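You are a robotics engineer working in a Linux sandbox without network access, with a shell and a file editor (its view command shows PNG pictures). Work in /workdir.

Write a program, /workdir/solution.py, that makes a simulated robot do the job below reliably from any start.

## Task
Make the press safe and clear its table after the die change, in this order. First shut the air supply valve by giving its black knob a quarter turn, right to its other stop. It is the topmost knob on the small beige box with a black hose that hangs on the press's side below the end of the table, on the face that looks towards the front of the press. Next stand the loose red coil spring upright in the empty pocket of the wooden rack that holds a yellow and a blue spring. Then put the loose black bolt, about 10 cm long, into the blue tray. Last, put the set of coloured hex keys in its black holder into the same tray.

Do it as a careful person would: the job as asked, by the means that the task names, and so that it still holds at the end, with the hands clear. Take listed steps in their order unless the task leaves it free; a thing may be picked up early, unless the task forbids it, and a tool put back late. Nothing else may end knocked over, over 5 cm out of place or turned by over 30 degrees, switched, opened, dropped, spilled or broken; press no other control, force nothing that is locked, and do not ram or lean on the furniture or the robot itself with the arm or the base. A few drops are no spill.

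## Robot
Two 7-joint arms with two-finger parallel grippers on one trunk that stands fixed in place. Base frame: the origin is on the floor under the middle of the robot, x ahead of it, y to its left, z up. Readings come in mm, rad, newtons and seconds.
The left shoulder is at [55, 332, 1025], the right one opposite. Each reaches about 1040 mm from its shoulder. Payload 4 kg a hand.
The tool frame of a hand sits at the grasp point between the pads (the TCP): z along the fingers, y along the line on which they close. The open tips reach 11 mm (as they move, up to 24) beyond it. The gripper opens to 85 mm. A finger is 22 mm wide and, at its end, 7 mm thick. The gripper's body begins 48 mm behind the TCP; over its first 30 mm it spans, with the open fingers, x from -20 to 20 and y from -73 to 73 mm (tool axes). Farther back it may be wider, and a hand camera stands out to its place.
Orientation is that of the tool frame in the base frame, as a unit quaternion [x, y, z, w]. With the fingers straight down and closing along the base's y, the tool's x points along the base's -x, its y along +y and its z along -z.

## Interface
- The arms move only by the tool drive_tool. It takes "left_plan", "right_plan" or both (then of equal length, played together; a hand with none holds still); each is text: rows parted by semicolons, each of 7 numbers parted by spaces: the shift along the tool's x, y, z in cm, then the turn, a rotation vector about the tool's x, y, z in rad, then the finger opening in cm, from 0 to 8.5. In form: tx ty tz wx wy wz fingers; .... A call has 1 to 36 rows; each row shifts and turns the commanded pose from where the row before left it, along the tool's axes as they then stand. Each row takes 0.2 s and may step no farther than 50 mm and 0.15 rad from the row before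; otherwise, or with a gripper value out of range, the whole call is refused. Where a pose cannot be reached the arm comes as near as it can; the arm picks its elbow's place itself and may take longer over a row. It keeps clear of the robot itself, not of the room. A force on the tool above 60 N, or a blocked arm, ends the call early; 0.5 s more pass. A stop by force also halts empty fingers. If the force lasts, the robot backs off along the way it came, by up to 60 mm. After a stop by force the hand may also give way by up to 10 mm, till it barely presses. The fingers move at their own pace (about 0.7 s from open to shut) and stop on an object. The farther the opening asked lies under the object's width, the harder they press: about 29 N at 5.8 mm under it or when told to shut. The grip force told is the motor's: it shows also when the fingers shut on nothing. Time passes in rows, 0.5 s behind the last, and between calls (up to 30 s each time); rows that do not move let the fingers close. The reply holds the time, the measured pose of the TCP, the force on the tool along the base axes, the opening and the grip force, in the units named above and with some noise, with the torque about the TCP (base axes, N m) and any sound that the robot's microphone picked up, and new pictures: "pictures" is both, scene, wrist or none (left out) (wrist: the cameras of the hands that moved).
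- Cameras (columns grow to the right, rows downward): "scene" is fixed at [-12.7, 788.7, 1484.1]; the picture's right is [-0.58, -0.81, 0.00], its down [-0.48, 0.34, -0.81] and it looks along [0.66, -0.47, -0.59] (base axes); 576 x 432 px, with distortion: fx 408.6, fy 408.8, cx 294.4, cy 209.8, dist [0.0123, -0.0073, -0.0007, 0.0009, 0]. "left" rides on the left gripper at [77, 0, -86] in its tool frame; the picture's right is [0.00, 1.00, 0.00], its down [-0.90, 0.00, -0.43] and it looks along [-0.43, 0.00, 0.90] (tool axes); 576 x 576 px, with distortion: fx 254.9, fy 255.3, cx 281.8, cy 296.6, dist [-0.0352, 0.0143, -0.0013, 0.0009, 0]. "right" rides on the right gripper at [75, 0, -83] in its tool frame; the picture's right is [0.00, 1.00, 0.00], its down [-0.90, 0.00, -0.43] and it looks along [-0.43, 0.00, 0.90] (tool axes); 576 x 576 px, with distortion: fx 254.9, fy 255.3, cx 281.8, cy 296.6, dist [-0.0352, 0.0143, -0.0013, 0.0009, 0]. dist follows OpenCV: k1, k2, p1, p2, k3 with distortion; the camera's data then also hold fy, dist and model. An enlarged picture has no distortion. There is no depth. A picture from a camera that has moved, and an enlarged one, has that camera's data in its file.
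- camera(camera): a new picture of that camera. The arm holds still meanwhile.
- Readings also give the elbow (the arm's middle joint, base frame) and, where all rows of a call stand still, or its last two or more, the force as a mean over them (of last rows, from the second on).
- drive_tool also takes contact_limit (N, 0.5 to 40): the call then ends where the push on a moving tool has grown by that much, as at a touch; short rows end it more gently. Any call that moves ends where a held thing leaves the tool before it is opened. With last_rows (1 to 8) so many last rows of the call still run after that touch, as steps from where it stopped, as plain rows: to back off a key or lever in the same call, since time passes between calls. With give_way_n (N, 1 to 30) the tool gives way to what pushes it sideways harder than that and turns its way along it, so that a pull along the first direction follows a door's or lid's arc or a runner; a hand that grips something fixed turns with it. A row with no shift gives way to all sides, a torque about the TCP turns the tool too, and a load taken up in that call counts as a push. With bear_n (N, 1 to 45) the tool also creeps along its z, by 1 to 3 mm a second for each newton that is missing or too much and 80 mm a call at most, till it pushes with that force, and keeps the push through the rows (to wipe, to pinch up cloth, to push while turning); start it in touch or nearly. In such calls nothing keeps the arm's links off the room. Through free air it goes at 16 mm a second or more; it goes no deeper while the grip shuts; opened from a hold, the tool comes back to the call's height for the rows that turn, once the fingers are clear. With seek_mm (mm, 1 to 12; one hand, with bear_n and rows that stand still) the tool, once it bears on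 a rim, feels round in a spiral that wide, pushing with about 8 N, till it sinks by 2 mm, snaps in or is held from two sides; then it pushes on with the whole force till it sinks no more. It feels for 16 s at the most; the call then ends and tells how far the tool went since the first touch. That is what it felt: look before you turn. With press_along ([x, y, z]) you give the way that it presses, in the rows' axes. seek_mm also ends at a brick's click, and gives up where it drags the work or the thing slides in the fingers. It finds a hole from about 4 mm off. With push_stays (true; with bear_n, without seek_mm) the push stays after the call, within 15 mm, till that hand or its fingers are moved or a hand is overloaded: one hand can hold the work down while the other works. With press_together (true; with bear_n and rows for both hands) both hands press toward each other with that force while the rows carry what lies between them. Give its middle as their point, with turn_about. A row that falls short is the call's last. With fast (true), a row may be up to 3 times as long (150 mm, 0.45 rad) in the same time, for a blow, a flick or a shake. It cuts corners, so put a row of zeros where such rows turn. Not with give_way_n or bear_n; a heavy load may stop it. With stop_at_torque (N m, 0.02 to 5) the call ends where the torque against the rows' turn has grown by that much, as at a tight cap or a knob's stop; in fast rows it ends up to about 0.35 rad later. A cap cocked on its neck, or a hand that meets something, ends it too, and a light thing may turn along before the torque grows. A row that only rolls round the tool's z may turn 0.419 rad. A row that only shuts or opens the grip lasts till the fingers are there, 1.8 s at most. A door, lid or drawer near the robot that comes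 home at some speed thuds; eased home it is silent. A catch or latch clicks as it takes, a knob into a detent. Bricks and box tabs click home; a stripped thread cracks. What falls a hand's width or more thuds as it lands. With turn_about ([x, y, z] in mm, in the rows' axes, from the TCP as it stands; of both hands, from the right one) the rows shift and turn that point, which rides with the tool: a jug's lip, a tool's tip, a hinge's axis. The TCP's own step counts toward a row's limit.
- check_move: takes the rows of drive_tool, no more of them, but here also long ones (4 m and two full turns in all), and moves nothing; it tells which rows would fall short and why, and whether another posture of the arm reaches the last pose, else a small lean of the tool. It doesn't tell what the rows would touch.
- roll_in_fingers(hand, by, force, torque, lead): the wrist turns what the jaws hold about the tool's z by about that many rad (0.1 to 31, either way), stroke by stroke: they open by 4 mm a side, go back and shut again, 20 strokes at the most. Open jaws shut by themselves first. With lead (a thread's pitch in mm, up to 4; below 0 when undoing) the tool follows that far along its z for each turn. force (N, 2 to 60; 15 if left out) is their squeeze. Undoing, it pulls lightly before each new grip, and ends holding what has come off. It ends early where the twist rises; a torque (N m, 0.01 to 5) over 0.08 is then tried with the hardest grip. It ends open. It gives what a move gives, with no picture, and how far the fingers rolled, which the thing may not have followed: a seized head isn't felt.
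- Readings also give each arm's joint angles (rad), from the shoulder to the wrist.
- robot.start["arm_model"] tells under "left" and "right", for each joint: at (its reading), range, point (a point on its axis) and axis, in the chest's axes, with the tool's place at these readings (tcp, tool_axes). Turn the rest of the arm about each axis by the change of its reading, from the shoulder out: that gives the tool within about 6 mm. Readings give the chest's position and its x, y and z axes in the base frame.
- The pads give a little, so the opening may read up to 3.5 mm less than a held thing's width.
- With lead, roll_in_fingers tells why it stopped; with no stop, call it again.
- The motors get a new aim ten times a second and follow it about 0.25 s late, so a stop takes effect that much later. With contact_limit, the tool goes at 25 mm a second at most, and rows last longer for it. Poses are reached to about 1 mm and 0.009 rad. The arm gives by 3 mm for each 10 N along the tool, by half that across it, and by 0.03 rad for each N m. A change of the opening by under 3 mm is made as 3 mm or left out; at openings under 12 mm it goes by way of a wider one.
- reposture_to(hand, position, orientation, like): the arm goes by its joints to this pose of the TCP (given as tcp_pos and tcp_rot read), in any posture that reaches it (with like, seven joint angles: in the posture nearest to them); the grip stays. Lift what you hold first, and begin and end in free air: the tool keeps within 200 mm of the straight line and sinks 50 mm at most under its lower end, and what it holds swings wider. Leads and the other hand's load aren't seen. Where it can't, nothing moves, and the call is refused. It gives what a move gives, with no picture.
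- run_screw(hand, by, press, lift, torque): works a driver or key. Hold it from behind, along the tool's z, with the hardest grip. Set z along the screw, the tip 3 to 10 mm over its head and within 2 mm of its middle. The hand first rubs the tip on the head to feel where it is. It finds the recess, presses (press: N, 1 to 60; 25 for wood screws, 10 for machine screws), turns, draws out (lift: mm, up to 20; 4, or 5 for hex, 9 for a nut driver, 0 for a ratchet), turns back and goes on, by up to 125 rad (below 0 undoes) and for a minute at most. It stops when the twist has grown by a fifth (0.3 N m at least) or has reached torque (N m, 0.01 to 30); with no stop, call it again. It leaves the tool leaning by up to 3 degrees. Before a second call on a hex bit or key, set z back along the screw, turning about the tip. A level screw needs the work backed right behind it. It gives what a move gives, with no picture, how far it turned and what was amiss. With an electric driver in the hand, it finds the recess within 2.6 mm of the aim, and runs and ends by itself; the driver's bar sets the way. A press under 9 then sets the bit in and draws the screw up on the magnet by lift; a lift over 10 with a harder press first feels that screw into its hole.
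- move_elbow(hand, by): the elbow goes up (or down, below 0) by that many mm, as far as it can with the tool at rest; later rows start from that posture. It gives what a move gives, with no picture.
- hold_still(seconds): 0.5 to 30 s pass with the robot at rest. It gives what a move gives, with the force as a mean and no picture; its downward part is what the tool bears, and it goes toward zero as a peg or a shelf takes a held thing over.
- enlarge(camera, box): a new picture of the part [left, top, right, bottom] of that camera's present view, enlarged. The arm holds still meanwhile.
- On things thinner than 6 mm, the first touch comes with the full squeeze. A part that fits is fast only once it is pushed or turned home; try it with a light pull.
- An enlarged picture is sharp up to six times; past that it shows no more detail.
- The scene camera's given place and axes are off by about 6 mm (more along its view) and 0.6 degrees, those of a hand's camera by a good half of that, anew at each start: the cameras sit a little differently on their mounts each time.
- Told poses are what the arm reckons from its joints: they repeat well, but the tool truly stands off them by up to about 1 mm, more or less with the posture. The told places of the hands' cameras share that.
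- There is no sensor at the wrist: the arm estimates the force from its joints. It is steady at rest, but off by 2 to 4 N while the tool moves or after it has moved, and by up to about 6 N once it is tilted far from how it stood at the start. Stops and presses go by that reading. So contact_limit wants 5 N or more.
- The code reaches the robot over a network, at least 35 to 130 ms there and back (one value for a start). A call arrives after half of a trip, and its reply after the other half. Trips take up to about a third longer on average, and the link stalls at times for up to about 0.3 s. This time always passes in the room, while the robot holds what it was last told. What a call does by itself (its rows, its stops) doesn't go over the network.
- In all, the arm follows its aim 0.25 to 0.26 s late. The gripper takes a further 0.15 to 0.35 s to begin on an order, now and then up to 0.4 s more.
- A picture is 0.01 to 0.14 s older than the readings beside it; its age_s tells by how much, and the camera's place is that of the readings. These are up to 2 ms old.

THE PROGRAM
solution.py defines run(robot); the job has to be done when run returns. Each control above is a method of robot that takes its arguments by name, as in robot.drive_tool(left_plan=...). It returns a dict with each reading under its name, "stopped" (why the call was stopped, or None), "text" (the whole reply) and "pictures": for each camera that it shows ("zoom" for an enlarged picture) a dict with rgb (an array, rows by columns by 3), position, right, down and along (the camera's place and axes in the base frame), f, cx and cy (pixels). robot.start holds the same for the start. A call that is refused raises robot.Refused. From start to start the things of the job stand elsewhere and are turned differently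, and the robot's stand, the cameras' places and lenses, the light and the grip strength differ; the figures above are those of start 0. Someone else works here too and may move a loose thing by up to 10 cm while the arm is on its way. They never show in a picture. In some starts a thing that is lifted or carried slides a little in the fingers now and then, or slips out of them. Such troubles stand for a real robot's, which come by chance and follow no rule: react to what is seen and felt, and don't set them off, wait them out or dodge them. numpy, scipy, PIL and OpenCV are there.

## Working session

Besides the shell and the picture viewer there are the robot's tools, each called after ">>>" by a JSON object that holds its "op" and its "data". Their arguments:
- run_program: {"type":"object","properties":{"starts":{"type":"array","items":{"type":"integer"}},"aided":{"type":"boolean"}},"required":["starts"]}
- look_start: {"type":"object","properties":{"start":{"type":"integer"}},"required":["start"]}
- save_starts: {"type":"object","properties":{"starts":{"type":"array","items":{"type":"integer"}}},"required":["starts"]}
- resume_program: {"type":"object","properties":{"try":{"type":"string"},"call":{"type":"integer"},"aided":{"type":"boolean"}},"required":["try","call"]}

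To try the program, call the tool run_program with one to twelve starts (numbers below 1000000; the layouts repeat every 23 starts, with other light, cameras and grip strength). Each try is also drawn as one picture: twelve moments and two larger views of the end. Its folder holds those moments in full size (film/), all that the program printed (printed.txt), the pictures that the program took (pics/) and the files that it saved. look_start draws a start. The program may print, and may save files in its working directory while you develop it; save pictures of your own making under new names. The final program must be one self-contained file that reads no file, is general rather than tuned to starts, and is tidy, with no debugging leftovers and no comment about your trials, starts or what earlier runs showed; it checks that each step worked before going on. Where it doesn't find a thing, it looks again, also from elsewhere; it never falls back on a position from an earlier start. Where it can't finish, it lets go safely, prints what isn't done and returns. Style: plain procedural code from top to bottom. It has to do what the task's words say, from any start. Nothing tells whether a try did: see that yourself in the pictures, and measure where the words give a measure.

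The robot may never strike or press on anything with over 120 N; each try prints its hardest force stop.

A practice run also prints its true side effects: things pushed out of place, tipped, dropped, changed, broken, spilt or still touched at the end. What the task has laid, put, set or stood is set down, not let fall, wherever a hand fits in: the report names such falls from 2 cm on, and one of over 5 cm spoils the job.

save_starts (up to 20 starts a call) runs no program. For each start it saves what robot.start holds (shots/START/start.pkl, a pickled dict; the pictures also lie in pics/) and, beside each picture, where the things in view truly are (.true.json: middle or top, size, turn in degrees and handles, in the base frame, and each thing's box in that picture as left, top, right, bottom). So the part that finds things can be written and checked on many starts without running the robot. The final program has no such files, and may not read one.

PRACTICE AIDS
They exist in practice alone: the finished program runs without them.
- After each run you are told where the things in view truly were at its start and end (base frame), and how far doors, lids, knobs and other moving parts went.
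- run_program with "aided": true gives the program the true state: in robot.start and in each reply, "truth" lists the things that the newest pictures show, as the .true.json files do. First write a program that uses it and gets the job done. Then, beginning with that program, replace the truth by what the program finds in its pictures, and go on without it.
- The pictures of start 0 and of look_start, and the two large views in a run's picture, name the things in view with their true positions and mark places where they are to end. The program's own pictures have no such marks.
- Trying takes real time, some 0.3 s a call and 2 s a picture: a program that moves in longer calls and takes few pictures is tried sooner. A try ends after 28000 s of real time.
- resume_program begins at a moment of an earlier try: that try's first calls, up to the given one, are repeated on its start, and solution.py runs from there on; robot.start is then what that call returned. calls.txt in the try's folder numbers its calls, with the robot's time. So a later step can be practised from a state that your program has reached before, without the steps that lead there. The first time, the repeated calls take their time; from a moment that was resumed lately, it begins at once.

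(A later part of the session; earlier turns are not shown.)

```bash
cd /workdir/dev; cat parts/p0_head.py parts/p1_motion.py
```

```text
"""Shut the press's air valve, rack the red spring, and put the bolt and the hex keys into the tray.

The hands' cameras find the press and the loose things by fitting their outlines to the pictures. Each step then plans
a move from what is seen, makes it, and looks again, until it is seen to be done. A thing that no hand can take into
the tray in one go is first set down or drawn nearer, or the tray is drawn nearer and slid back at the end.

Lengths are in mm. A pose is a 4 x 4 matrix in the robot's base frame. The press frame has its origin on the floor
under the valve's knob, x along the table away from its end, and y towards the front of the press.
"""
from functools import partial
from itertools import combinations, product
from types import SimpleNamespace

import cv2
import numpy as np
from scipy import ndimage, optimize
from scipy.spatial.transform import Rotation

# The robot: its links, how far from the shoulder the wrist may go, and the joint angles at which an idle arm waits.
HANDS = ("left", "right")
UPPER_ARM, FOREARM, WRIST_TO_TCP, STRETCH = 420.7, 314.4, 309.5, 729.0
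LOOKOUT = np.array([0, -0.35, 0, 1.69, 0, 1.02, 0])
# The face of the fingers' knuckles in the tool frame, and where on it the open fingers have their holes.
KNUCKLE_PLATE, KNUCKLE_HOLES = (19.5, 0, -60), ((24.04, -3.9), (29.67, 2.7))
# The robot's beam, column and mast, as boxes (x0, x1, y0, y1, z0, z1) in the base frame.
TRUNK = ((-220, 165, -465, 465, 660, 740), (-90, 90, -90, 90, 0, 660), (-170, -30, -70, 70, 740, 1700))

# The press, in the press frame: its table with the slots across it, the valve's knob, and boxes to keep clear of.
TABLE_Z, SLOTS, SLOT_WIDTH = 900.0, (225.4, 416.3, 600.0), 26.0
RACK_SPOT = (196.6, -310.0, TABLE_Z)
KNOB_Z, KNOB_RADIUS, BLADE_FRONT = 533.0, 21.0, 32.0
KNOB_OPEN, KNOB_SHUT = np.pi / 4, -np.pi / 4
FURNITURE = {
    "table": (24.5, 2500, -642, 198.7, 750, 900),
    "bed": (62, 2500, -640, 132, 0, 750),
    "studs": (100, 2500, -640, 200, 660, 750),
    "bracket": (-30, 20, 115, 165, 770, 850),
    "valve box": (-45, 62, -110, 0, 330, 590),
    "transformer": (-430, -60, -680, -130, 0, 710),
    "column": (50, 280, -950, -640, 0, 2500),
    "gusset": (90, 240, -660, -410, 1410, 1610),
    "crown": (90, 2500, -1000, -40, 1605, 3000),
    "slide": (155, 2500, -640, -55, 1475, 1610),
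    "switch panel": (-220, 95, -1000, -620, 1190, 1900),
    "clamp": (495, 700, -280, -220, 900, 975),
    "die": (650, 2500, -640, -85, 900, 2500),
    "step block": (401, 459, -114, -66, 900, 935),
    "slot nut": (518, 566, -552, -498, 900, 935),
    "control desk": (130, 600, 800, 960, 0, 730),
    "pedestal": (-750, -380, 380, 850, 0, 390),
    "conveyor": (-3000, -300, -2000, -1000, 0, 900),
}

# The sizes of the things on the table.
RACK_SIZE, POCKET_PITCH, POCKET_FLOOR = np.array([200.0, 82.0, 45.0]), 58.0, 11.5
SPRING_RADIUS, SPRING_LENGTH = 19.5, 90.0
BOLT_RADIUS, BOLT_LENGTH, HEAD_WIDTH, HEAD_HEIGHT = 8.0, 100.0, 42.0, 18.0
KEYS_SIZE = np.array([105.0, 36.0, 28.0])
TRAY_SIZE, TRAY_FLOOR = np.array([160.0, 220.0, 75.0]), 4.0
HEIGHTS = {"spring": SPRING_LENGTH, "bolt": BOLT_LENGTH, "keys": KEYS_SIZE[2],
           "tray": TRAY_SIZE[2], "rack": RACK_SIZE[2]}
# Ways of resting: tipped about which axis by how many degrees, the height of the middle, how often the thing looks
# the same in a whole turn, and how much that way is favoured. Some of the ways fit only where a slot takes up part
# of the thing. The odd ways are those of a thing that has fallen.
USUAL_RESTS = {"spring": [("y", 0, 45, 360, 0), ("y", 90, 18, 2, 0), ("y", 90, 12, 2, 0.03)],
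               "keys": [("y", 0, 14, 1, 0), ("x", 31, 9, 1, -0.01), ("x", -31, 9, 1, -0.01)],
               "bolt": [("y", 0, 50, 4, 0)], "rack": [("y", 0, 22.5, 1, 0)], "tray": [("y", 0, 37.5, 2, 0)]}
ODD_RESTS = {"spring": [("y", 25, 48, 1, -0.1), ("y", 48, 43, 1, -0.1), ("y", 70, 32, 1, -0.1)],
             "bolt": [("y", 99, 15.5, 1, 0), ("y", 90, 8, 1, 0.03), ("y", 65, 17, 1, 0.05)],
             "keys": [("x", 180, 14, 2, 0), ("x", 90, 18, 2, 0), ("x", 146, 9, 1, 0.03)]}

# Seeing: the layers into which a picture is split, and the contrast at which an edge counts half.
LAYERS, FAINT = ("light", "either", "steel", "red", "blue", "warm", "yellow", "rough"), 0.2
# The pitch of the search for a thing, and the lever by which its turn is reckoned.
SEARCH_STEPS = {"spring": (12, 40), "bolt": (8, 35), "keys": (7, 32), "rack": (18, 70), "tray": (24, 100)}
# The merit from which a match counts, and that from which no better one is sought.
EVIDENCE, CERTAIN = {"spring": 0.3, "bolt": 0.43, "keys": 0.42, "rack": 0.33, "tray": 0.32, "toppled": 0.3}, 0.58
# How far a thing must be off to count as moved, and how far it is likely to get when it falls.
MOVED, SCATTER = 10.0, 130.0
# Spots on the table (x, y in the press frame) to look at one after the other, and from how far.
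VANTAGES = ((270, -80, 430), (180, -300, 380), (220, 80, 380), (400, -100, 340), (150, -120, 330), (300, -450, 430))

# Handling: how far back from a grip the hand stops to look, how much it opens to let go, and its opening in a drag.
HOVER, NEAR, RELEASE, SPREAD = 130.0, 50.0, 16.0, 64.0
# How far (rad) the tray is tipped back while it is slid.
TRAY_TIP = 0.06
# The cost up to which a move counts as easy, and the most moves for one step.
EASY, ATTEMPTS = 7.5, 16
# Sideways steps with which the spring is offered to its pocket.
NUDGES = ((0, 0), (3, 3), (-3, -3), (3, -3), (-3, 3), (6, 0), (-6, 0), (0, 6), (0, -6))

state = SimpleNamespace()


class Trouble(Exception):
    """A step could not be done."""


# ---------------------------------------------------------------- geometry

def make_pose(position=(0, 0, 0), rotation=np.eye(3)):
    position, rotation = np.asarray(position, float), np.asarray(rotation, float)
    pose = np.zeros(np.broadcast_shapes(position.shape[:-1], rotation.shape[:-2]) + (4, 4))
    pose[..., :3, :3], pose[..., :3, 3], pose[..., 3, 3] = rotation, position, 1
    return pose


def twist(vectors):
    """The poses that turn by rotation vectors."""
    vectors = np.asarray(vectors, float)
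    return make_pose(rotation=Rotation.from_rotvec(vectors.reshape(-1, 3)).as_matrix().reshape(vectors.shape + (3,)))


def spin(axis, angle):
    """The poses that turn by angles (rad) about the axis x, y or z."""
    return twist(np.multiply.outer(angle, np.eye(3)["xyz".index(axis)]))


def turn(axis, angle):
    return spin(axis, angle)[..., :3, :3]


def shift(x=0.0, y=0.0, z=0.0):
    return make_pose(np.stack(np.broadcast_arrays(x, y, z), -1))


def at_height(pose, height):
    return shift(z=height - pose[2, 3]) @ pose


def apply(pose, points):
    return np.asarray(points, float) @ np.swapaxes(pose[..., :3, :3], -1, -2) + (
        pose[..., None, :3, 3] if pose.ndim > 2 else pose[:3, 3])


def grid(*axes):
    return [values.ravel() for values in np.meshgrid(*axes, indexing="ij")]


def unit(vector):
    return vector / np.linalg.norm(vector, axis=-1, keepdims=True)


def heading(pose):
    return np.arctan2(pose[..., 1, 0], pose[..., 0, 0])


def wrap(angle, period=2 * np.pi):
    return (angle + period / 2) % period - period / 2


def pointing(azimuth, tilt, roll=0.0):
    """The tool's axes with the fingers tilted from straight down towards an azimuth; unrolled, the camera is on top."""
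    return turn("z", azimuth) @ turn("y", np.pi - np.asarray(tilt)) @ turn("z", np.pi + np.asarray(roll))


def between(poses, step, swing):
    """Poses along the straight way through the given ones, the first left out."""
    way = []
    for a, b in zip(poses[:-1], poses[1:]):
        move, rotation = b[:3, 3] - a[:3, 3], Rotation.from_matrix(a[:3, :3].T @ b[:3, :3]).as_rotvec()
        count = max(1, int(np.ceil(max(np.linalg.norm(move) / step, np.linalg.norm(rotation) / swing))))
        share = np.arange(1, count + 1)[:, None] / count
        way.append(make_pose(a[:3, 3] + share * move, a[:3, :3]) @ twist(share * rotation))
    return np.concatenate(way)


# ---------------------------------------------------------------- shapes and clearance

def box(frame, limits, rounding=0.0):
    """A solid: its pose, its half sizes and the radius of its upright edges."""
    low, high = np.array(limits, float).reshape(3, 2).T
    return frame @ make_pose((low + high) / 2), (high - low) / 2, rounding


def post(frame, radius, z0, z1):
    return box(frame, (-radius, radius, -radius, radius, z0, z1), radius)


def furniture(name):
    return box(state.press, FURNITURE[name])


def thing_solids(name, pose):
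    """The solids of a loose thing, whose frame lies at the middle of its underside."""
    if name == "spring":
        return [post(pose, SPRING_RADIUS, 0, SPRING_LENGTH)]
    if name == "bolt":
        h = HEAD_WIDTH / 2
        return [post(pose, BOLT_RADIUS, 0, BOLT_LENGTH), box(pose, (-h, h, -h, h, 0, HEAD_HEIGHT))]
    if name == "keys":
        x, y, z = KEYS_SIZE
        return [box(pose, (-x / 2, x / 2, -y / 2, y / 2, 0, z))]
    if name == "rack":
        x, y, z = RACK_SIZE / (2, 2, 1)
        springs = [pose @ shift(k * POCKET_PITCH, 0, POCKET_FLOOR) for k in (0, 1)]
        return [box(pose, (-x, x, -y, y, 0, z))] + [post(at, SPRING_RADIUS + 2, 0, SPRING_LENGTH) for at in springs]
    x, y, z = TRAY_SIZE / (2, 2, 1)
    return [box(pose, limits) for limits in (
        (-x, -x + 9, -y, y, 0, z), (x - 9, x, -y, y, 0, z), (-x, x, -y, -y + 9, 0, z), (-x, x, y - 9, y, 0, z),
        (-x, x, -y, y, 0, TRAY_FLOOR))]


def room_solids(without=(), things=None):
    """Everything that a hand has to keep clear of, apart from the named things."""
    solids = [box(np.eye(4), limits) for limits in TRUNK]
    if state.press is not None:
        solids += [furniture(name) for name in FURNITURE if name not in without]
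    for name, pose in (state.things if things is None else things).items():
        if name not in without:
            solids += thing_solids(name, pose)
    return solids


def distance(points, solid):
    pose, half, rounding = solid
    x, y, z = np.moveaxis(np.abs((points - pose[:3, 3]) @ pose[:3, :3]) - half, -1, 0)
    x, y = x + rounding, y + rounding
    side = np.hypot(np.maximum(x, 0), np.maximum(y, 0)) + np.minimum(np.maximum(x, y), 0) - rounding
    return np.hypot(np.maximum(side, 0), np.maximum(z, 0)) + np.minimum(np.maximum(side, z), 0)


def clearance(centres, radii, solids, enough=80.0):
    """The least gap between each set of balls and the solids."""
    gaps = np.full(centres.shape[:-2], enough)
    middle = centres.mean(-2)
    extent = (np.linalg.norm(centres - middle[..., None, :], axis=-1) + radii).max(-1)
    for solid in solids:
        near = distance(middle, solid) - extent < gaps
        gaps[near] = np.minimum(gaps[near], (distance(centres[near], solid) - radii).min(-1))
    return gaps


def finger_tip(width):
    """How far the tips reach beyond the TCP at an opening."""
    return np.sqrt(57.15 ** 2 - (width / 2 - 5.1) ** 2) - 32.2


def hand_balls(width):
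    """Balls (x, y, z, radius) in the tool frame that fill the gripper with its camera."""
    inner, tip = width / 2, finger_tip(width)
    knuckle = np.array([np.interp(width, (0, 40, 85), (56, 62, 65)), np.interp(width, (0, 40, 85), (-68, -80, -92))])
    finger = [(x, inner + 3.5, tip - 3.5, 3.5) for x in (-8, 0, 8)]
    finger += [(x, inner + 6.5, tip - z, 6.5) for x in (-5, 5) for z in (13, 23, 33)]
    finger += [(x, inner + 8, tip - 45, 7) for x in (-13, 13)]
    finger += [(x, y, z, 8) for x in (-6, 6) for y, z in np.linspace((inner + 25, tip - 47), knuckle, 5)]
    finger += [(x, y, z, 7) for x in (-13, 13) for y, z in np.linspace((inner + 8, tip - 45), (13, -76), 4)[1:]]
    finger += [(0, 14, -68, 20), (0, 24, -84, 20)]
    balls = finger + [(x, -y, z, r) for x, y, z, r in finger]
    balls += [(x, y, -112, 14) for x, y in 25 * turn("z", np.arange(10) * np.pi / 5)[:, :2, 0]]
    balls += [(0, 0, z, 41) for z in (-135, -160, -190, -220)]
    balls += [(81, 0, -100, 22), (55, 0, -116, 9), (-44, 0, -97, 17), (-44, 0, -112, 17)]
    balls += [(x, y, -153, 15) for x in (45, 64) for y in (-34, -12, 12, 34)]
    return np.array(balls)


def thing_balls(name):
    """Balls that fill a loose thing, in its own frame."""
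    if name == "spring":
        return np.array([(0, 0, z, SPRING_RADIUS) for z in np.linspace(15, SPRING_LENGTH - 15, 5)]
                        + [(x, y, z, 5) for x, y in 14.5 * turn("z", np.arange(8) * np.pi / 4)[:, :2, 0]
                           for z in (5, SPRING_LENGTH - 5)])
    if name == "bolt":
        return np.array([(0, 0, z, BOLT_RADIUS) for z in np.linspace(20, BOLT_LENGTH - 9, 6)]
                        + [(x, y, 9, 9) for x, y in product((-14, 0, 14), repeat=2)])
    if name == "tray":
        x, y = TRAY_SIZE[:2] / 2 - 10
        rim = [(a, b) for a in np.linspace(-x, x, 9) for b in np.linspace(-y, y, 12) if abs(a) == x or abs(b) == y]
        return np.array([(a, b, z, r) for a, b in rim for z, r in ((25, 5), (65, 10))])
    return np.array([(x, y, z, 8) for x in np.linspace(-46, 46, 8) for y in (-11, 11) for z in (8, 20)])


def middle(name, pose):
    return pose[..., :3, 3] + pose[..., :3, 2] * HEIGHTS[name] / 2


def balls_gap(poses, balls, solids, enough=80.0):
    poses = np.reshape(poses, (-1, 4, 4))
    return clearance(apply(poses, balls[:, :3]), balls[:, 3], solids, enough)


# ---------------------------------------------------------------- the arms' kinematics

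def forward(hand, joints):
    """The tool poses, and the joints' points and axes, for rows of joint angles."""
    model = state.robot.start["arm_model"][hand]
    joints = np.atleast_2d(joints)
    frame = np.broadcast_to(state.chest, (len(joints), 4, 4))
    points, axes = [], []
    for point, axis, change in zip(np.array(model["point"]), unit(np.array(model["axis"])), (joints - model["at"]).T):
        points.append(frame[:, :3, :3] @ point + frame[:, :3, 3])
        axes.append(frame[:, :3, :3] @ axis)
        rotation = Rotation.from_rotvec(change[:, None] * axis).as_matrix()
        frame = frame @ make_pose(point - rotation @ point, rotation)
    tool = make_pose(model["tcp"], Rotation.from_matrix(np.transpose(model["tool_axes"])).as_matrix())
    return frame @ tool, np.stack(points, 1), np.stack(axes, 1)


def joint_range(hand):
    return np.array(state.robot.start["arm_model"][hand]["range"]).T


def shoulder(hand):
    points = state.robot.start["arm_model"][hand]["point"]
    return apply(state.chest, [points[0][0], points[0][1], points[1][2]])


def stretch(hand, poses):
    """How far the wrist is from the shoulder."""
    return np.linalg.norm(poses[..., :3, 3] - WRIST_TO_TCP * poses[..., :3, 2] - shoulder(hand), axis=-1)


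def converge(hand, joints, pose):
    """Move rows of joint angles to a pose by the least change. Gives the angles and what is left of the error."""
    low, high = joint_range(hand)
    for _ in range(12):
        tool, points, axes = forward(hand, joints)
        angle = Rotation.from_matrix(pose[:3, :3] @ np.swapaxes(tool[:, :3, :3], 1, 2)).as_rotvec()
        error = np.hstack([pose[:3, 3] - tool[:, :3, 3], 300 * angle])
        if np.abs(error).max() < 0.3:
            break
        slope = np.concatenate([np.cross(axes, tool[:, None, :3, 3] - points), 300 * axes], 2)
        damped = np.swapaxes(slope, 1, 2) @ slope + 50 * np.eye(6)
        change = (slope @ np.linalg.solve(damped, error[..., None]))[..., 0]
        joints = np.clip(joints + change / np.maximum(1, np.abs(change).max(1, keepdims=True) / 0.3), low, high)
    return joints, np.linalg.norm(error, axis=1)


def postures(hand, pose):
    """Joint angles that reach a pose, for several swings of the elbow and both bends of the wrist."""
    reach = pose[:3, 3] - WRIST_TO_TCP * pose[:3, 2] - shoulder(hand)
    length, side = np.linalg.norm(reach), 1 if hand == "left" else -1
    if not 260 < length < UPPER_ARM + FOREARM - 2:
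        return np.zeros((0, 7))
    along = reach / length
    across = unit(np.cross(along, (0, 0, 1)))
    bend = np.arccos((UPPER_ARM ** 2 + length ** 2 - FOREARM ** 2) / (2 * UPPER_ARM * length))
    found = []
    for swing in (0, -0.35, 0.35, -0.7, 0.7):
        outward = np.cos(swing) * np.cross(across, along) + np.sin(swing) * across
        upper = np.cos(bend) * along + np.sin(bend) * outward
        fore = unit(reach - UPPER_ARM * upper)
        hinge = unit(np.cross(upper, fore))
        a = np.column_stack([np.cross(hinge, upper), hinge, upper])
        b = np.column_stack([np.cross(hinge, fore), hinge, fore]).T @ pose[:3, :3] * (-1, -1, 1)
        for lean, flip in product((1, -1), repeat=2):
            angles = [[np.arctan2(s * m[1, 2], s * m[0, 2]), s * np.arccos(np.clip(m[2, 2], -1, 1)),
                       np.arctan2(s * m[2, 1], -s * m[2, 0])] for m, s in ((a, lean), (b, flip))]
            found.append(np.r_[angles[0], np.arccos(upper @ fore), angles[1]] * (-side, 1, side, 1, side, 1, side))
    low, high = joint_range(hand)
    found = np.array([q for q in found if np.all((q > low) & (q < high)) and abs(q[0]) < 2.2]).reshape(-1, 7)
    if not len(found):
        return found
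    found, error = converge(hand, found, pose)
    return found[error < 1]


def follow(hand, joints, poses):
    """The joint angles on the straight way through the poses for each first posture, and the worst miss of each."""
    tracks, misses = [np.atleast_2d(joints)], 0
    for pose in between(poses, 40, 0.15):
        joints, error = converge(hand, tracks[-1], pose)
        tracks.append(joints)
        misses = np.maximum(misses, error)
    return np.stack(tracks, 1), misses


def arm_balls(points):
    """The centres and radii of balls that fill the links, given the joints' points."""
    upper = np.linspace(points[:, 1], points[:, 3], 7, axis=1)[:, 2:]
    fore = np.linspace(points[:, 3], points[:, 5], 6, axis=1)[:, 1:]
    wrist = (0.7 * points[:, 5] + 0.3 * points[:, 6])[:, None]
    return np.concatenate([upper, fore, wrist], 1), np.array([55, 55, 55, 58, 66, 58, 50, 50, 50, 56, 48.0])


def other_hand(hand):
    return HANDS[1 - HANDS.index(hand)]


def other_arm(hand):
    """The solids of the other arm as it stands."""
    other = other_hand(hand)
    tool, points, _ = forward(other, joints_of(other))
    centres, radii = arm_balls(points)
    solids = [post(make_pose(centre), radius, -radius, radius) for centre, radius in zip(centres[0], radii)]
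    return solids + [box(tool[0], (-60, 100, -76, 76, -260, 25)), post(make_pose(shoulder(other)), 65, -290, 65)]


def arm_gap(hand, joints, solids, balls=None):
    """The least gap to the solids for rows of joint angles: of the links, and of balls that ride with the tool."""
    tool, points, _ = forward(hand, joints)
    gaps = clearance(*arm_balls(points), solids)
    return gaps if balls is None else np.minimum(gaps, balls_gap(tool, balls, solids))


def best_posture(hand, poses, solids, joints=None):
    """A posture for the first pose from which the arm can follow them all with its links clear, or None."""
    joints = postures(hand, poses[0]) if joints is None else np.atleast_2d(joints)
    if not len(joints):
        return None
    tracks, misses = follow(hand, joints, poses)
    low, high = joint_range(hand)
    spare = np.minimum(tracks - low, high - tracks).min((1, 2))
    gaps = arm_gap(hand, tracks.reshape(-1, 7), solids).reshape(len(joints), -1).min(1)
    cost = (0.3 * np.linalg.norm(joints - joints_of(hand), axis=1) + np.abs(np.diff(tracks, axis=1)).max(2).sum(1)
            + 0.5 * np.abs(joints[:, 2]) - 6 * np.minimum(spare, 0.3) - gaps / 25)
    cost[(misses > 2) | (gaps < 12) | (spare < 0.03)] = np.inf
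    return joints[np.argmin(cost)] if np.isfinite(cost.min()) else None


def route(hand, goal, solids, balls):
    """Joint angles that lead from the present posture to the goal, bent round the solids, or None."""
    start, (low, high) = joints_of(hand), joint_range(hand)
    wanted = min(45, arm_gap(hand, [start, goal], solids, balls).min() - 3)
    best, shares = np.linspace(start, goal, 4), np.linspace(0, 1, 9)[1:, None]
    for spread in (0, 0.2, 0.5, 0.4, 0.3, 0.2, 0.6, 0.4, 0.3, 0.2, 0.1, 0.8, 0.5, 0.3, 0.2, 0.1):
        trials = np.repeat(best[None], 40 if spread else 1, 0)
        bends = state.random.normal(size=(len(trials) - 1, 1, 7))
        bends = bends + 0.6 * state.random.normal(size=(len(trials) - 1, 2, 7))
        trials[1:, 1:3] = np.clip(trials[1:, 1:3] + spread * bends, low + 0.05, high - 0.05)
        steps = np.diff(trials, axis=1)
        samples = trials[:, :-1, None] + shares * steps[:, :, None]
        gaps = arm_gap(hand, samples.reshape(-1, 7), solids, balls).reshape(len(trials), -1)
        lack = np.maximum(wanted - gaps, 0)
        choice = np.argmin(lack.sum(1) + 10 * np.linalg.norm(steps, axis=2).sum(1))
        best = trials[choice]
        if not lack[choice].any():
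            break
    if lack[choice].max() > wanted / 2 and lack[choice].max() > 2:
        return None
    return best if spread else best[[0, -1]]


# ---------------------------------------------------------------- moving

def call(control, **arguments):
    """Use a control of the robot and keep its readings."""
    reply = getattr(state.robot, control)(**arguments)
    state.reading.update({key: value for key, value in reply.items() if key.startswith(HANDS)})
    return reply


def tool_pose(hand):
    return make_pose(state.reading[hand + "_tcp_pos"], Rotation.from_quat(state.reading[hand + "_tcp_rot"]).as_matrix())


def joints_of(hand):
    return np.array(state.reading[hand + "_joint angles"], float)


def opening(hand):
    return state.reading[hand + "_width"]


def drive(hand, poses, width=None, step=40.0, swing=0.12, origin=None, **options):
    """Move the tool straight through the poses, by so much a row. Gives the reason for an early stop, or None.
    The origin is the pose last asked for, where a load may have kept the tool from getting there."""
    if width is not None:
        state.width[hand] = float(np.clip(width, 0, 85))
    origin = tool_pose(hand) if origin is None else origin
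    way = np.concatenate([[origin], between([origin, *poses], step, swing)])
    moves = np.linalg.inv(way[:-1]) @ way[1:]
    rows = np.column_stack([moves[:, :3, 3] / 10, Rotation.from_matrix(moves[:, :3, :3]).as_rotvec(),
                            np.full(len(moves), state.width[hand] / 10)])
    for first in range(0, len(rows), 36):
        plan = "; ".join(" ".join(f"{value:.4f}" for value in row) for row in rows[first:first + 36])
        reply = call("drive_tool", **{hand + "_plan": plan}, **options)
        if reply["stopped"]:
            return reply["stopped"]
    return None


def set_fingers(hand, width):
    """Open or shut the fingers where the hand stands. Gives the opening that they come to."""
    drive(hand, [tool_pose(hand)], width)
    return opening(hand)


def travel(hand, goal, balls=None):
    """Take the arm through free air to a posture."""
    balls = hand_balls(opening(hand)) if balls is None else balls
    for _ in range(4):
        way = route(hand, goal, room_solids() + other_arm(hand), balls)
        if way is None:
            continue
        hops = [q for a, b in zip(way[:-1], way[1:])
                for q in np.linspace(a, b, 2 + int(np.abs((b - a) * (1.5, 1.5, 1, 1, 1, 1, 0.5)).max() / 0.9))[1:]]
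        try:
            for joints, pose in zip(hops, forward(hand, hops)[0]):
                if call("reposture_to", hand=hand, position=pose[:3, 3].tolist(), like=joints.tolist(),
                        orientation=Rotation.from_matrix(pose[:3, :3]).as_quat().tolist())["stopped"]:
                    raise Trouble(f"the {hand} arm was stopped on its way")
            return
        except state.robot.Refused:
            continue
    raise Trouble(f"the {hand} arm found no clear way")


def park(hand):
    if np.abs(joints_of(hand) - LOOKOUT).max() > 0.1:
        travel(hand, LOOKOUT)


def bring(hand, joints, width):
    """Park the other hand, set this one's fingers and take it to a posture."""
    park(other_hand(hand))
    state.busy = hand
    if abs(opening(hand) - width) > 2:
        set_fingers(hand, width)
    travel(hand, joints)


def begin(robot):
    """Set up what the program keeps track of."""
    start = robot.start
    state.robot, state.random = robot, np.random.default_rng(0)
    state.reading = {key: value for key, value in start.items() if key.startswith(HANDS)}
    state.chest = make_pose(start["chest position"], np.transpose(start["chest axes"]))
    state.width = {hand: min(opening(hand), 85.0) for hand in HANDS}
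    state.mount = {hand: np.eye(4) for hand in HANDS}
    state.busy = None         # the hand that is at work
    state.press = None        # the press frame
    state.things = {}         # the poses of the things on the table
    state.fallen = {}         # where things were let go or lost, till they are seen upright again
    state.tray_home = None    # the tray's pose before it was drawn nearer
    state.tried = []          # tool poses that are better not used again in this step
    state.tolerated = EASY    # the cost up to which a move is made without an easier way being sought
```

```bash
cd /workdir/dev; cat parts/p3_plan.py
```

```text
# ---------------------------------------------------------------- planning a pick and a place

def stands(name, pose):
    """Whether a long thing stands on its end."""
    return abs(pose[2, 0 if name == "keys" else 2]) > 0.8


def footing(name, pose):
    """The level frame under the middle of a thing; x runs along the thing where that lies."""
    balls = thing_balls(name)
    centres = apply(pose, balls[:, :3])
    along = pose[:3, 0 if (name == "keys") != stands(name, pose) else 2]
    floor = max((centres[:, 2] - balls[:, 3]).min(), TABLE_Z)
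    return make_pose((*middle(name, pose)[:2], floor), turn("z", np.arctan2(along[1], along[0])))


def plain_rest(name, pose):
    """The pose on a level frame without slots that is most like the way a thing rests now."""
    poses = [rest.pose for rest in rests(name, USUAL_RESTS[name] + ODD_RESTS[name]) if not rest.favour]
    return max(poses, key=lambda rest: rest[2, :3] @ pose[2, :3])


def grips(name, pose, skew):
    """Ways to take a thing: the tool's poses in the thing's frame before and after the fingers shut, their openings
    at those times, a cost, and a number that is the same for grips that hold the thing alike. The shutting fingers
    may turn a lying thing by up to skew (degrees)."""
    frame, ends, askew = footing(name, pose), (0, np.pi), 0
    axis = middle(name, pose)[2] - frame[2, 3]
    on_edge = name == "keys" and abs(pose[2, 1]) > 0.7
    width = {"spring": 2 * SPRING_RADIUS, "bolt": 2 * BOLT_RADIUS, "keys": KEYS_SIZE[1 + on_edge], "tray": 3.0}[name]
    if name == "tray":
        side, along, tilt, roll = grid(np.arange(4), np.linspace(-1, 1, 15), np.radians(np.arange(-65, 66, 5)), ends)
        run, out = TRAY_SIZE[side % 2] / 2, TRAY_SIZE[1 - side % 2] / 2
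        frame, spot = pose, spin("z", side * np.pi / 2) @ shift(along * (run - 26), out - 2, TRAY_SIZE[2] - 6)
        cost, kinds = np.abs(tilt), np.arange(len(side))
    elif stands(name, pose):
        azimuths = np.radians(np.arange(0, 360, 90 if name == "keys" else 10))
        azimuth, tilt, roll = grid(azimuths, np.radians(np.arange(10, 71, 5)), [0])
        spot = spin("z", azimuth) @ shift(z=2 * axis - 20)
        cost, kinds = 0.5 * np.abs(tilt - 0.5), tilt
    else:
        leans = [0] if name == "keys" else np.radians((0, -15, 15, -28, 28))
        skews, tilts = np.radians(np.arange(-skew, skew + 1, 10)), np.radians(np.arange(0, 66, 5))
        end, along, lean, askew, tilt, roll = grid(ends, (-32, -16, 0, 16), leans, skews, tilts, ends)
        lift = np.maximum(4 + 12 * np.cos(tilt) + 11 * np.sin(tilt) - axis, 0) + 0.3 * width * np.abs(lean)
        spot = spin("z", end) @ shift(along, 0, axis) @ spin("x", lean) @ shift(z=lift)
        cost = 4 * askew ** 2 + np.abs(along) / 30 + 0.5 * tilt + 2 * np.abs(lean)
        kinds = np.round(1000 * along + 100 * tilt + 100 * roll + 7 * lean + (name == "bolt") * end, 2)
    spot, pad = np.linalg.inv(pose) @ frame @ spot, shift(z=12 - finger_tip(width))
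    return SimpleNamespace(before=spot @ make_pose(rotation=pointing(askew, tilt, roll)) @ pad,
                           after=spot @ make_pose(rotation=pointing(0, tilt, roll)) @ pad,
                           open=min(width + 28 + (skew > 10) * 22, 85), shut=width, cost=cost, kinds=kinds)


def backed(tools, length):
    """Tool poses on the way back from a grip, which runs between straight up and back along the fingers."""
    return make_pose(unit((0, 0, 1) - tools[..., :3, 2]) * length) @ tools


def tool_cost(hand, tools, widths, solids):
    """How awkward and how tight each tool pose is, with its way in; infinite where it is out of reach or touches."""
    cost = np.full(len(tools), np.inf)
    reach = stretch(hand, tools)
    outward = unit((tools[:, :3, 3] - shoulder(hand)) * (1, 1, 0))
    facing = np.sum(outward * (tools[:, :3, 2] + tools[:, :3, 0]), 1)
    rows = np.flatnonzero((reach < STRETCH) & (reach > 330) & (facing > -0.8) & (tools[:, 2, 2] < -0.2))
    gaps = np.full(len(tools), 20.0)
    for width, back in [(width, 0) for width in widths] + [(widths[0], back) for back in (15, 35, 60, 90)]:
        gaps[rows] = np.minimum(gaps[rows], balls_gap(backed(tools[rows], back), hand_balls(width), solids, 20.0))
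        rows = rows[gaps[rows] > 3]
    cost[rows] = (12 / gaps + np.maximum(reach - 690, 0) / 30 + 0.7 * (1.4 - facing))[rows]
    for tried in state.tried:
        cost += 2 * (np.linalg.norm((tools - tried)[:, :3] * (60, 60, 60, 1), axis=(1, 2)) < 25)
    return cost


def pick_costs(name, hand, ways, things):
    """The cost of each grip on a thing where it is. The shut fingers must miss the table and a bolt's head."""
    picks, parts = things[name] @ ways.before, thing_solids(name, things[name])
    cost = ways.cost + tool_cost(hand, picks, (ways.open,), room_solids((name, "table"), things) + parts)
    rows = np.flatnonzero(np.isfinite(cost))
    missed = [furniture("table")] + (parts[1:] if name == "bolt" else [])
    cost[rows[balls_gap(picks[rows], hand_balls(ways.shut), missed) < 2]] = np.inf
    return cost


def load_balls(name, grip, width):
    """Balls in the tool frame that fill the hand and the thing that it holds."""
    load = thing_balls(name)
    load[:, :3] = apply(np.linalg.inv(grip), load[:, :3])
    return np.vstack([hand_balls(width), load])


def carry_way(hand, balls, pick, place, solids):
    """The lowest clear way for a loaded tool from its pose to above a place, or None."""
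    for rise in range(0, 170, 10):
        height = max(pick[2, 3], place[2, 3]) + rise
        way = [pick, at_height(pick, height), at_height(place, height)]
        if stretch(hand, np.array(way)).max() > STRETCH + 3:
            return None
        if balls_gap(between([way[1], *way[1:]], 12, 0.1), balls, solids, 25.0).min() > 18:
            return way
    return None


def riders(things):
    """The names of the things that lie in the tray."""
    return [name for name in ("bolt", "keys") if name in things and "tray" in things and in_tray(name, things)]


def plan_move(name, goals, goal_cost, things, skew=0):
    """The best way to take a thing from where it is to one of the goal poses, or None."""
    if not len(goals):
        return None
    ways, best = grips(name, things[name], skew), None
    picks, solids = things[name] @ ways.before, room_solids((name,), things)
    others = room_solids((name, "table", *(riders(things) if name == "tray" else ())), things)
    for hand in HANDS:
        cost = pick_costs(name, hand, ways, things) + 0.3 * (hand != state.busy)
        if name == "tray":
            cost += (110 - (picks - things[name])[:, :3, 3] @ unit((goals[0] - things[name])[:3, 3])) / 80
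            cost[stretch(hand, goals[:, None] @ ways.after).min(0) > STRETCH] = np.inf
        order = np.argsort(cost)[:np.isfinite(cost).sum()]
        for index in order[np.sort(np.unique(ways.kinds[order], return_index=True)[1])][:40]:
            if best and cost[index] + goal_cost.min() + 0.6 > best.cost:
                break
            places = goals @ ways.after[index]
            total = cost[index] + goal_cost + tool_cost(hand, places, (ways.shut + RELEASE, ways.shut), others)
            for choice in np.argsort(total)[:3]:
                if total[choice] >= (best.cost - 0.1 if best else np.inf):
                    break
                pick, place, load = picks[index], places[choice], load_balls(name, ways.after[index], ways.shut)
                way = [pick] if name == "tray" else carry_way(hand, load, pick, place, solids)
                if way is None:
                    continue
                joints = best_posture(hand, [backed(pick, HOVER), *way, place, backed(place, 90)], solids)
                if joints is not None:
                    best = SimpleNamespace(name=name, hand=hand, before=ways.before[index], after=ways.after[index],
                                           open=ways.open, shut=ways.shut, goal=goals[choice], height=way[-1][2, 3],
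                                           joints=joints, cost=total[choice])
                    break
    return best


def pocket(things):
    """The frame on the floor of the rack's free pocket."""
    return things["rack"] @ shift(-POCKET_PITCH, 0, POCKET_FLOOR)


def pocket_goals(things):
    """The poses in which the spring stands in the free pocket, on either end, and their costs."""
    goals = pocket(things) @ spin("z", np.radians(np.arange(0, 360, 5)))
    goals = np.concatenate([goals, goals @ shift(z=SPRING_LENGTH) @ spin("x", np.pi)])
    return goals, np.zeros(len(goals))


def tray_goals(name, things):
    """Poses in which a thing rests on the tray's floor, clear of its walls and of what is in it, and their costs."""
    x, y, yaw = grid(np.arange(-48, 49, 12), np.arange(-75, 76, 15), np.radians(np.arange(0, 360, 10)))
    goals = things["tray"] @ shift(x, y, TRAY_FLOOR) @ spin("z", yaw) @ plain_rest(name, things[name])
    solids = thing_solids("tray", things["tray"])[:4]
    solids += [solid for other in riders(things) if other != name for solid in thing_solids(other, things[other])]
    gaps = balls_gap(goals, thing_balls(name), solids, 25.0)
    cost = 20 / np.maximum(gaps, 1)
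    if name == "bolt":
        cost += (75 - np.abs(y)) / 10 + (48 - np.abs(x)) / 60
    return goals[gaps > 7], cost[gaps > 7]


def tray_pulls(things):
    """The states of the table after the tray is drawn towards the robot by more and more."""
    if "tray" not in things:
        return
    tray = things["tray"]
    room = apply(np.linalg.inv(state.press), tray[:3, 3])[0] - FURNITURE["table"][0] - 100
    straighten = np.clip(wrap(np.pi / 2 - heading(tray), np.pi), -0.5, 0.5)
    pulls = np.arange((room - 25) % 55 + 25, room + 1, 55)
    for pull, (side, angle) in product(pulls, ((0, 0), (-0.25, 0), (-0.15, straighten))):
        move = make_pose(state.press[:3, :3] @ (-pull, side * pull, 0)) @ tray @ spin("z", angle) @ np.linalg.inv(tray)
        yield {name: move @ pose if name in ("tray", *riders(things)) else pose for name, pose in things.items()}


def staging_goals(name, things):
    """Free places on the table, clear of its slots and of the tray's way, where a hand can take a thing steeply."""
    x, y, yaw = grid(np.arange(90, 340, 25), np.arange(-220, -70, 25), np.radians(np.arange(0, 360, 15)))
    frames = state.press @ shift(x, y, TABLE_Z) @ spin("z", yaw)
    goals = frames @ plain_rest(name, things[name])
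    solids = room_solids((name, "table"), things)
    solids += [solid for pulled in list(tray_pulls(things))[::2] for solid in thing_solids("tray", pulled["tray"])]
    slots = [box(state.press, (x - 5, x + 5, -640, 200, 800, 1000)) for x in (15, *SLOTS)]
    gaps = balls_gap(goals, thing_balls(name), solids + slots, 50.0)
    moved = np.linalg.norm(goals - things[name], axis=(1, 2)) > 30
    cost = np.min([tool_cost(hand, frames @ make_pose((0, 0, 30), pointing(end, tilt)), (64,), solids) + 3 * tilt
                   for hand, end, tilt in product(HANDS, (0, np.pi), (0.25, 0.45, 0.6))], 0) + 20 / np.maximum(gaps, 1)
    good = (gaps > 12) & moved & np.isfinite(cost)
    return goals[good], cost[good]


def plan_tray_pull(name, things):
    """A move of the tray towards the robot after which a hand can set a thing down in it, or None."""
    solids = room_solids(("tray", "table", *riders(things)), things)
    for pulled in tray_pulls(things):
        if balls_gap(between([things["tray"], pulled["tray"]], 20, 1), thing_balls("tray"), solids)[1:].min() < 4:
            continue
        onward = plan_move(name, *tray_goals(name, pulled), pulled, 10)
        plan = onward and onward.cost < state.tolerated and plan_move("tray", pulled["tray"][None], np.zeros(1), things)
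        if plan:
            return plan
    return None


def drag_touches(name, pose, solids):
    """Ways to put the fingertips on top of a lying thing, shut or spread along it: hand, opening, poses and costs."""
    frame = footing(name, pose)
    half = {"spring": SPRING_RADIUS, "bolt": BOLT_RADIUS, "keys": KEYS_SIZE[2] / 2}[name]
    top = at_height(frame, middle(name, pose)[2] + half)
    for width, alongs, azimuths, rolls in ((0, (-30, 0, 30), np.arange(0, 360, 15), (0, -0.7, 0.7)),
                                           (SPREAD, (0,), (90, 270), (0,))):
        along, azimuth, tilt, roll = grid(alongs, np.radians(azimuths), np.radians(np.arange(20, 73, 4)), rolls)
        corner = shift(11, -7 * np.sign(roll), -finger_tip(width))
        tools = top @ shift(along) @ make_pose(rotation=pointing(azimuth, tilt, roll)) @ corner
        for hand in HANDS:
            cost = tool_cost(hand, backed(tools, NEAR), (SPREAD,), solids) / 10 + np.abs(along) / 30 + 8 * np.abs(roll)
            yield hand, width, tools, cost + tool_cost(hand, tools, (width,), solids) + tilt


def drag_tracks(name, things, solids):
    """Clear tracks for a lying thing that do not lead it into a slot: its moves along each, its turn, and a cost that
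    tells how hard it is to take at the end. Tight turns cost more, as the fingertips slip in them."""
    pose, frame = things[name], footing(name, things[name])
    ways, start, share = grips(name, pose, 30), np.linalg.inv(state.press) @ frame, np.linspace(0, 1, 8)
    for back, side, angle in product((0, 35, 70, 105), (-50, 0, 50, 100, 150), np.radians((0, -20, 20, -40, 40))):
        track, length = shift(-back * share, side * share) @ start @ spin("z", angle * share), np.hypot(back, side)
        astride = np.abs(track[:, 0, 3, None] - SLOTS).min(1) < SLOT_WIDTH - 50 * np.abs(track[:, 0, 0])
        moves = state.press @ track @ np.linalg.inv(frame)
        if not (length or angle) or astride[-1] or np.any(astride[1:] > astride[:-1]) or track[-1, 0, 3] < 90:
            continue
        if np.all(balls_gap(moves[1:] @ pose, thing_balls(name), solids) >= np.minimum(2 * np.arange(1, 8), 6)):
            cost = min(pick_costs(name, hand, ways, {**things, name: moves[-1] @ pose}).min() for hand in HANDS)
            remote = 12 + np.hypot(*(track[-1, :2, 3] - (270, -130))) / 20
            yield moves, angle, min(cost, remote) + length / 150 + abs(angle) + 6 * (length < 30 + 55 * abs(angle))


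def plan_drag(name, things):
    """A slide of a lying thing under lightly pressing fingertips to where a hand can take it, or None.
    It takes two spread tips to turn the thing on the way."""
    pose, solids = things[name], room_solids((name, "table"), things)
    if stands(name, pose):
        return None
    touches, best, least = list(drag_touches(name, pose, solids)), None, np.inf
    for (moves, angle, later), (hand, width, tools, cost) in product(drag_tracks(name, things, solids), touches):
        rows = np.flatnonzero(later + cost < least)
        if (angle and not width) or not len(rows):
            continue
        underway = np.max([tool_cost(hand, move @ tools[rows], (width,), solids) for move in moves[[2, 4, 7]]], 0)
        total = later + cost[rows] + underway
        if total.min() < least:
            way = moves @ tools[rows[np.argmin(total)]]
            joints = best_posture(hand, [backed(way[0], HOVER), *way, backed(way[-1], 90)], solids)
            if joints is not None:
                least = total.min()
                best = SimpleNamespace(name=name, hand=hand, before=np.linalg.inv(pose) @ way[0], after=None,
                                       open=SPREAD, shut=width, goal=moves[-1] @ pose, joints=joints, cost=least)
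    return best


def in_tray(name, things):
    """Whether the middle of a thing lies within the tray's walls and below its rim."""
    place = apply(np.linalg.inv(things["tray"]), middle(name, things[name]))
    return bool(np.all(np.abs(place) < TRAY_SIZE / (2, 2, 1) - (12, 12, 0)))


def in_pocket(things):
    """Whether the spring stands upright on the floor of the free pocket."""
    place = apply(np.linalg.inv(pocket(things)), middle("spring", things["spring"]))
    return bool(abs(things["spring"][2, 2]) > 0.98 and np.all(np.abs(place - (0, 0, SPRING_LENGTH / 2)) < 12))


def plan_staging(name, things):
    """A move or a drag that leaves a thing where it is easier to take, or None."""
    goals = staging_goals(name, things)
    return plan_move(name, *goals, things, 10) or plan_move(name, *goals, things, 30) or plan_drag(name, things)


def plan_spring(things):
    """A move of the spring into its pocket; where it leans or is hard to take, first one to a better place."""
    leans = 0.1 < abs(things["spring"][2, 2]) < 0.98
    direct = None if leans else plan_move("spring", *pocket_goals(things), things)
    return direct or plan_staging("spring", things)


def plan_into_tray(name, things):
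    """The next move that gets a thing into the tray, or nearer to that, or None."""
    direct = plan_move(name, *tray_goals(name, things), things, 10)
    if direct and direct.cost < state.tolerated:
        return direct
    return plan_tray_pull(name, things) or plan_staging(name, things) or direct


def plan_tray_back(things):
    """A move of the tray to where it stood, or as near to that as a hand gets it."""
    goals = between([things["tray"], state.tray_home], 5, 0.05)[::-1][:5]
    return plan_move("tray", goals, np.arange(len(goals)) * 1.0, things)


def knob_grip(knob, angle, lean):
    """The tool's pose with the pads on the sides of the knob's blade. The lean tells how far the fingers point along
    x and z, which keeps the hand off the press's bed, and which way round the hand is."""
    z = unit(np.array([lean[0], -1, lean[1]]))
    y = unit(np.cross(z, lean[2] * np.array([-np.sin(angle), 0, np.cos(angle)])))
    return knob @ make_pose((0, 25, 0), np.column_stack([np.cross(y, z), y, z])) @ shift(z=8 - finger_tip(12))


def plan_valve(knob):
    """The hand, its lean and its first posture with which the knob is turned with the most room."""
    most, best = 0, None
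    for hand, *lean in product(HANDS, (0.2, 0.25, 0.3, 0.35), (0, -0.1, -0.2), (1, -1)):
        grip = knob_grip(knob, KNOB_OPEN, lean)
        poses = [grip @ shift(z=-HOVER), grip, grip @ spin("z", -1.0), grip @ spin("z", -1.8)]
        room = min(balls_gap(between(poses, 20, 0.1), hand_balls(35), room_solids(("valve box",))).min(), 20)
        joints = best_posture(hand, poses, room_solids()) if room > max(most, 5) else None
        if joints is not None:
            links = arm_gap(hand, follow(hand, joints, poses)[0][0], room_solids()).min()
            score = min(room, links / 2) - 10 * np.hypot(*lean[:2])
            if score > most:
                most, best = score, (hand, lean, joints)
    if best is None:
        raise Trouble("the valve is out of reach")
    return best
```

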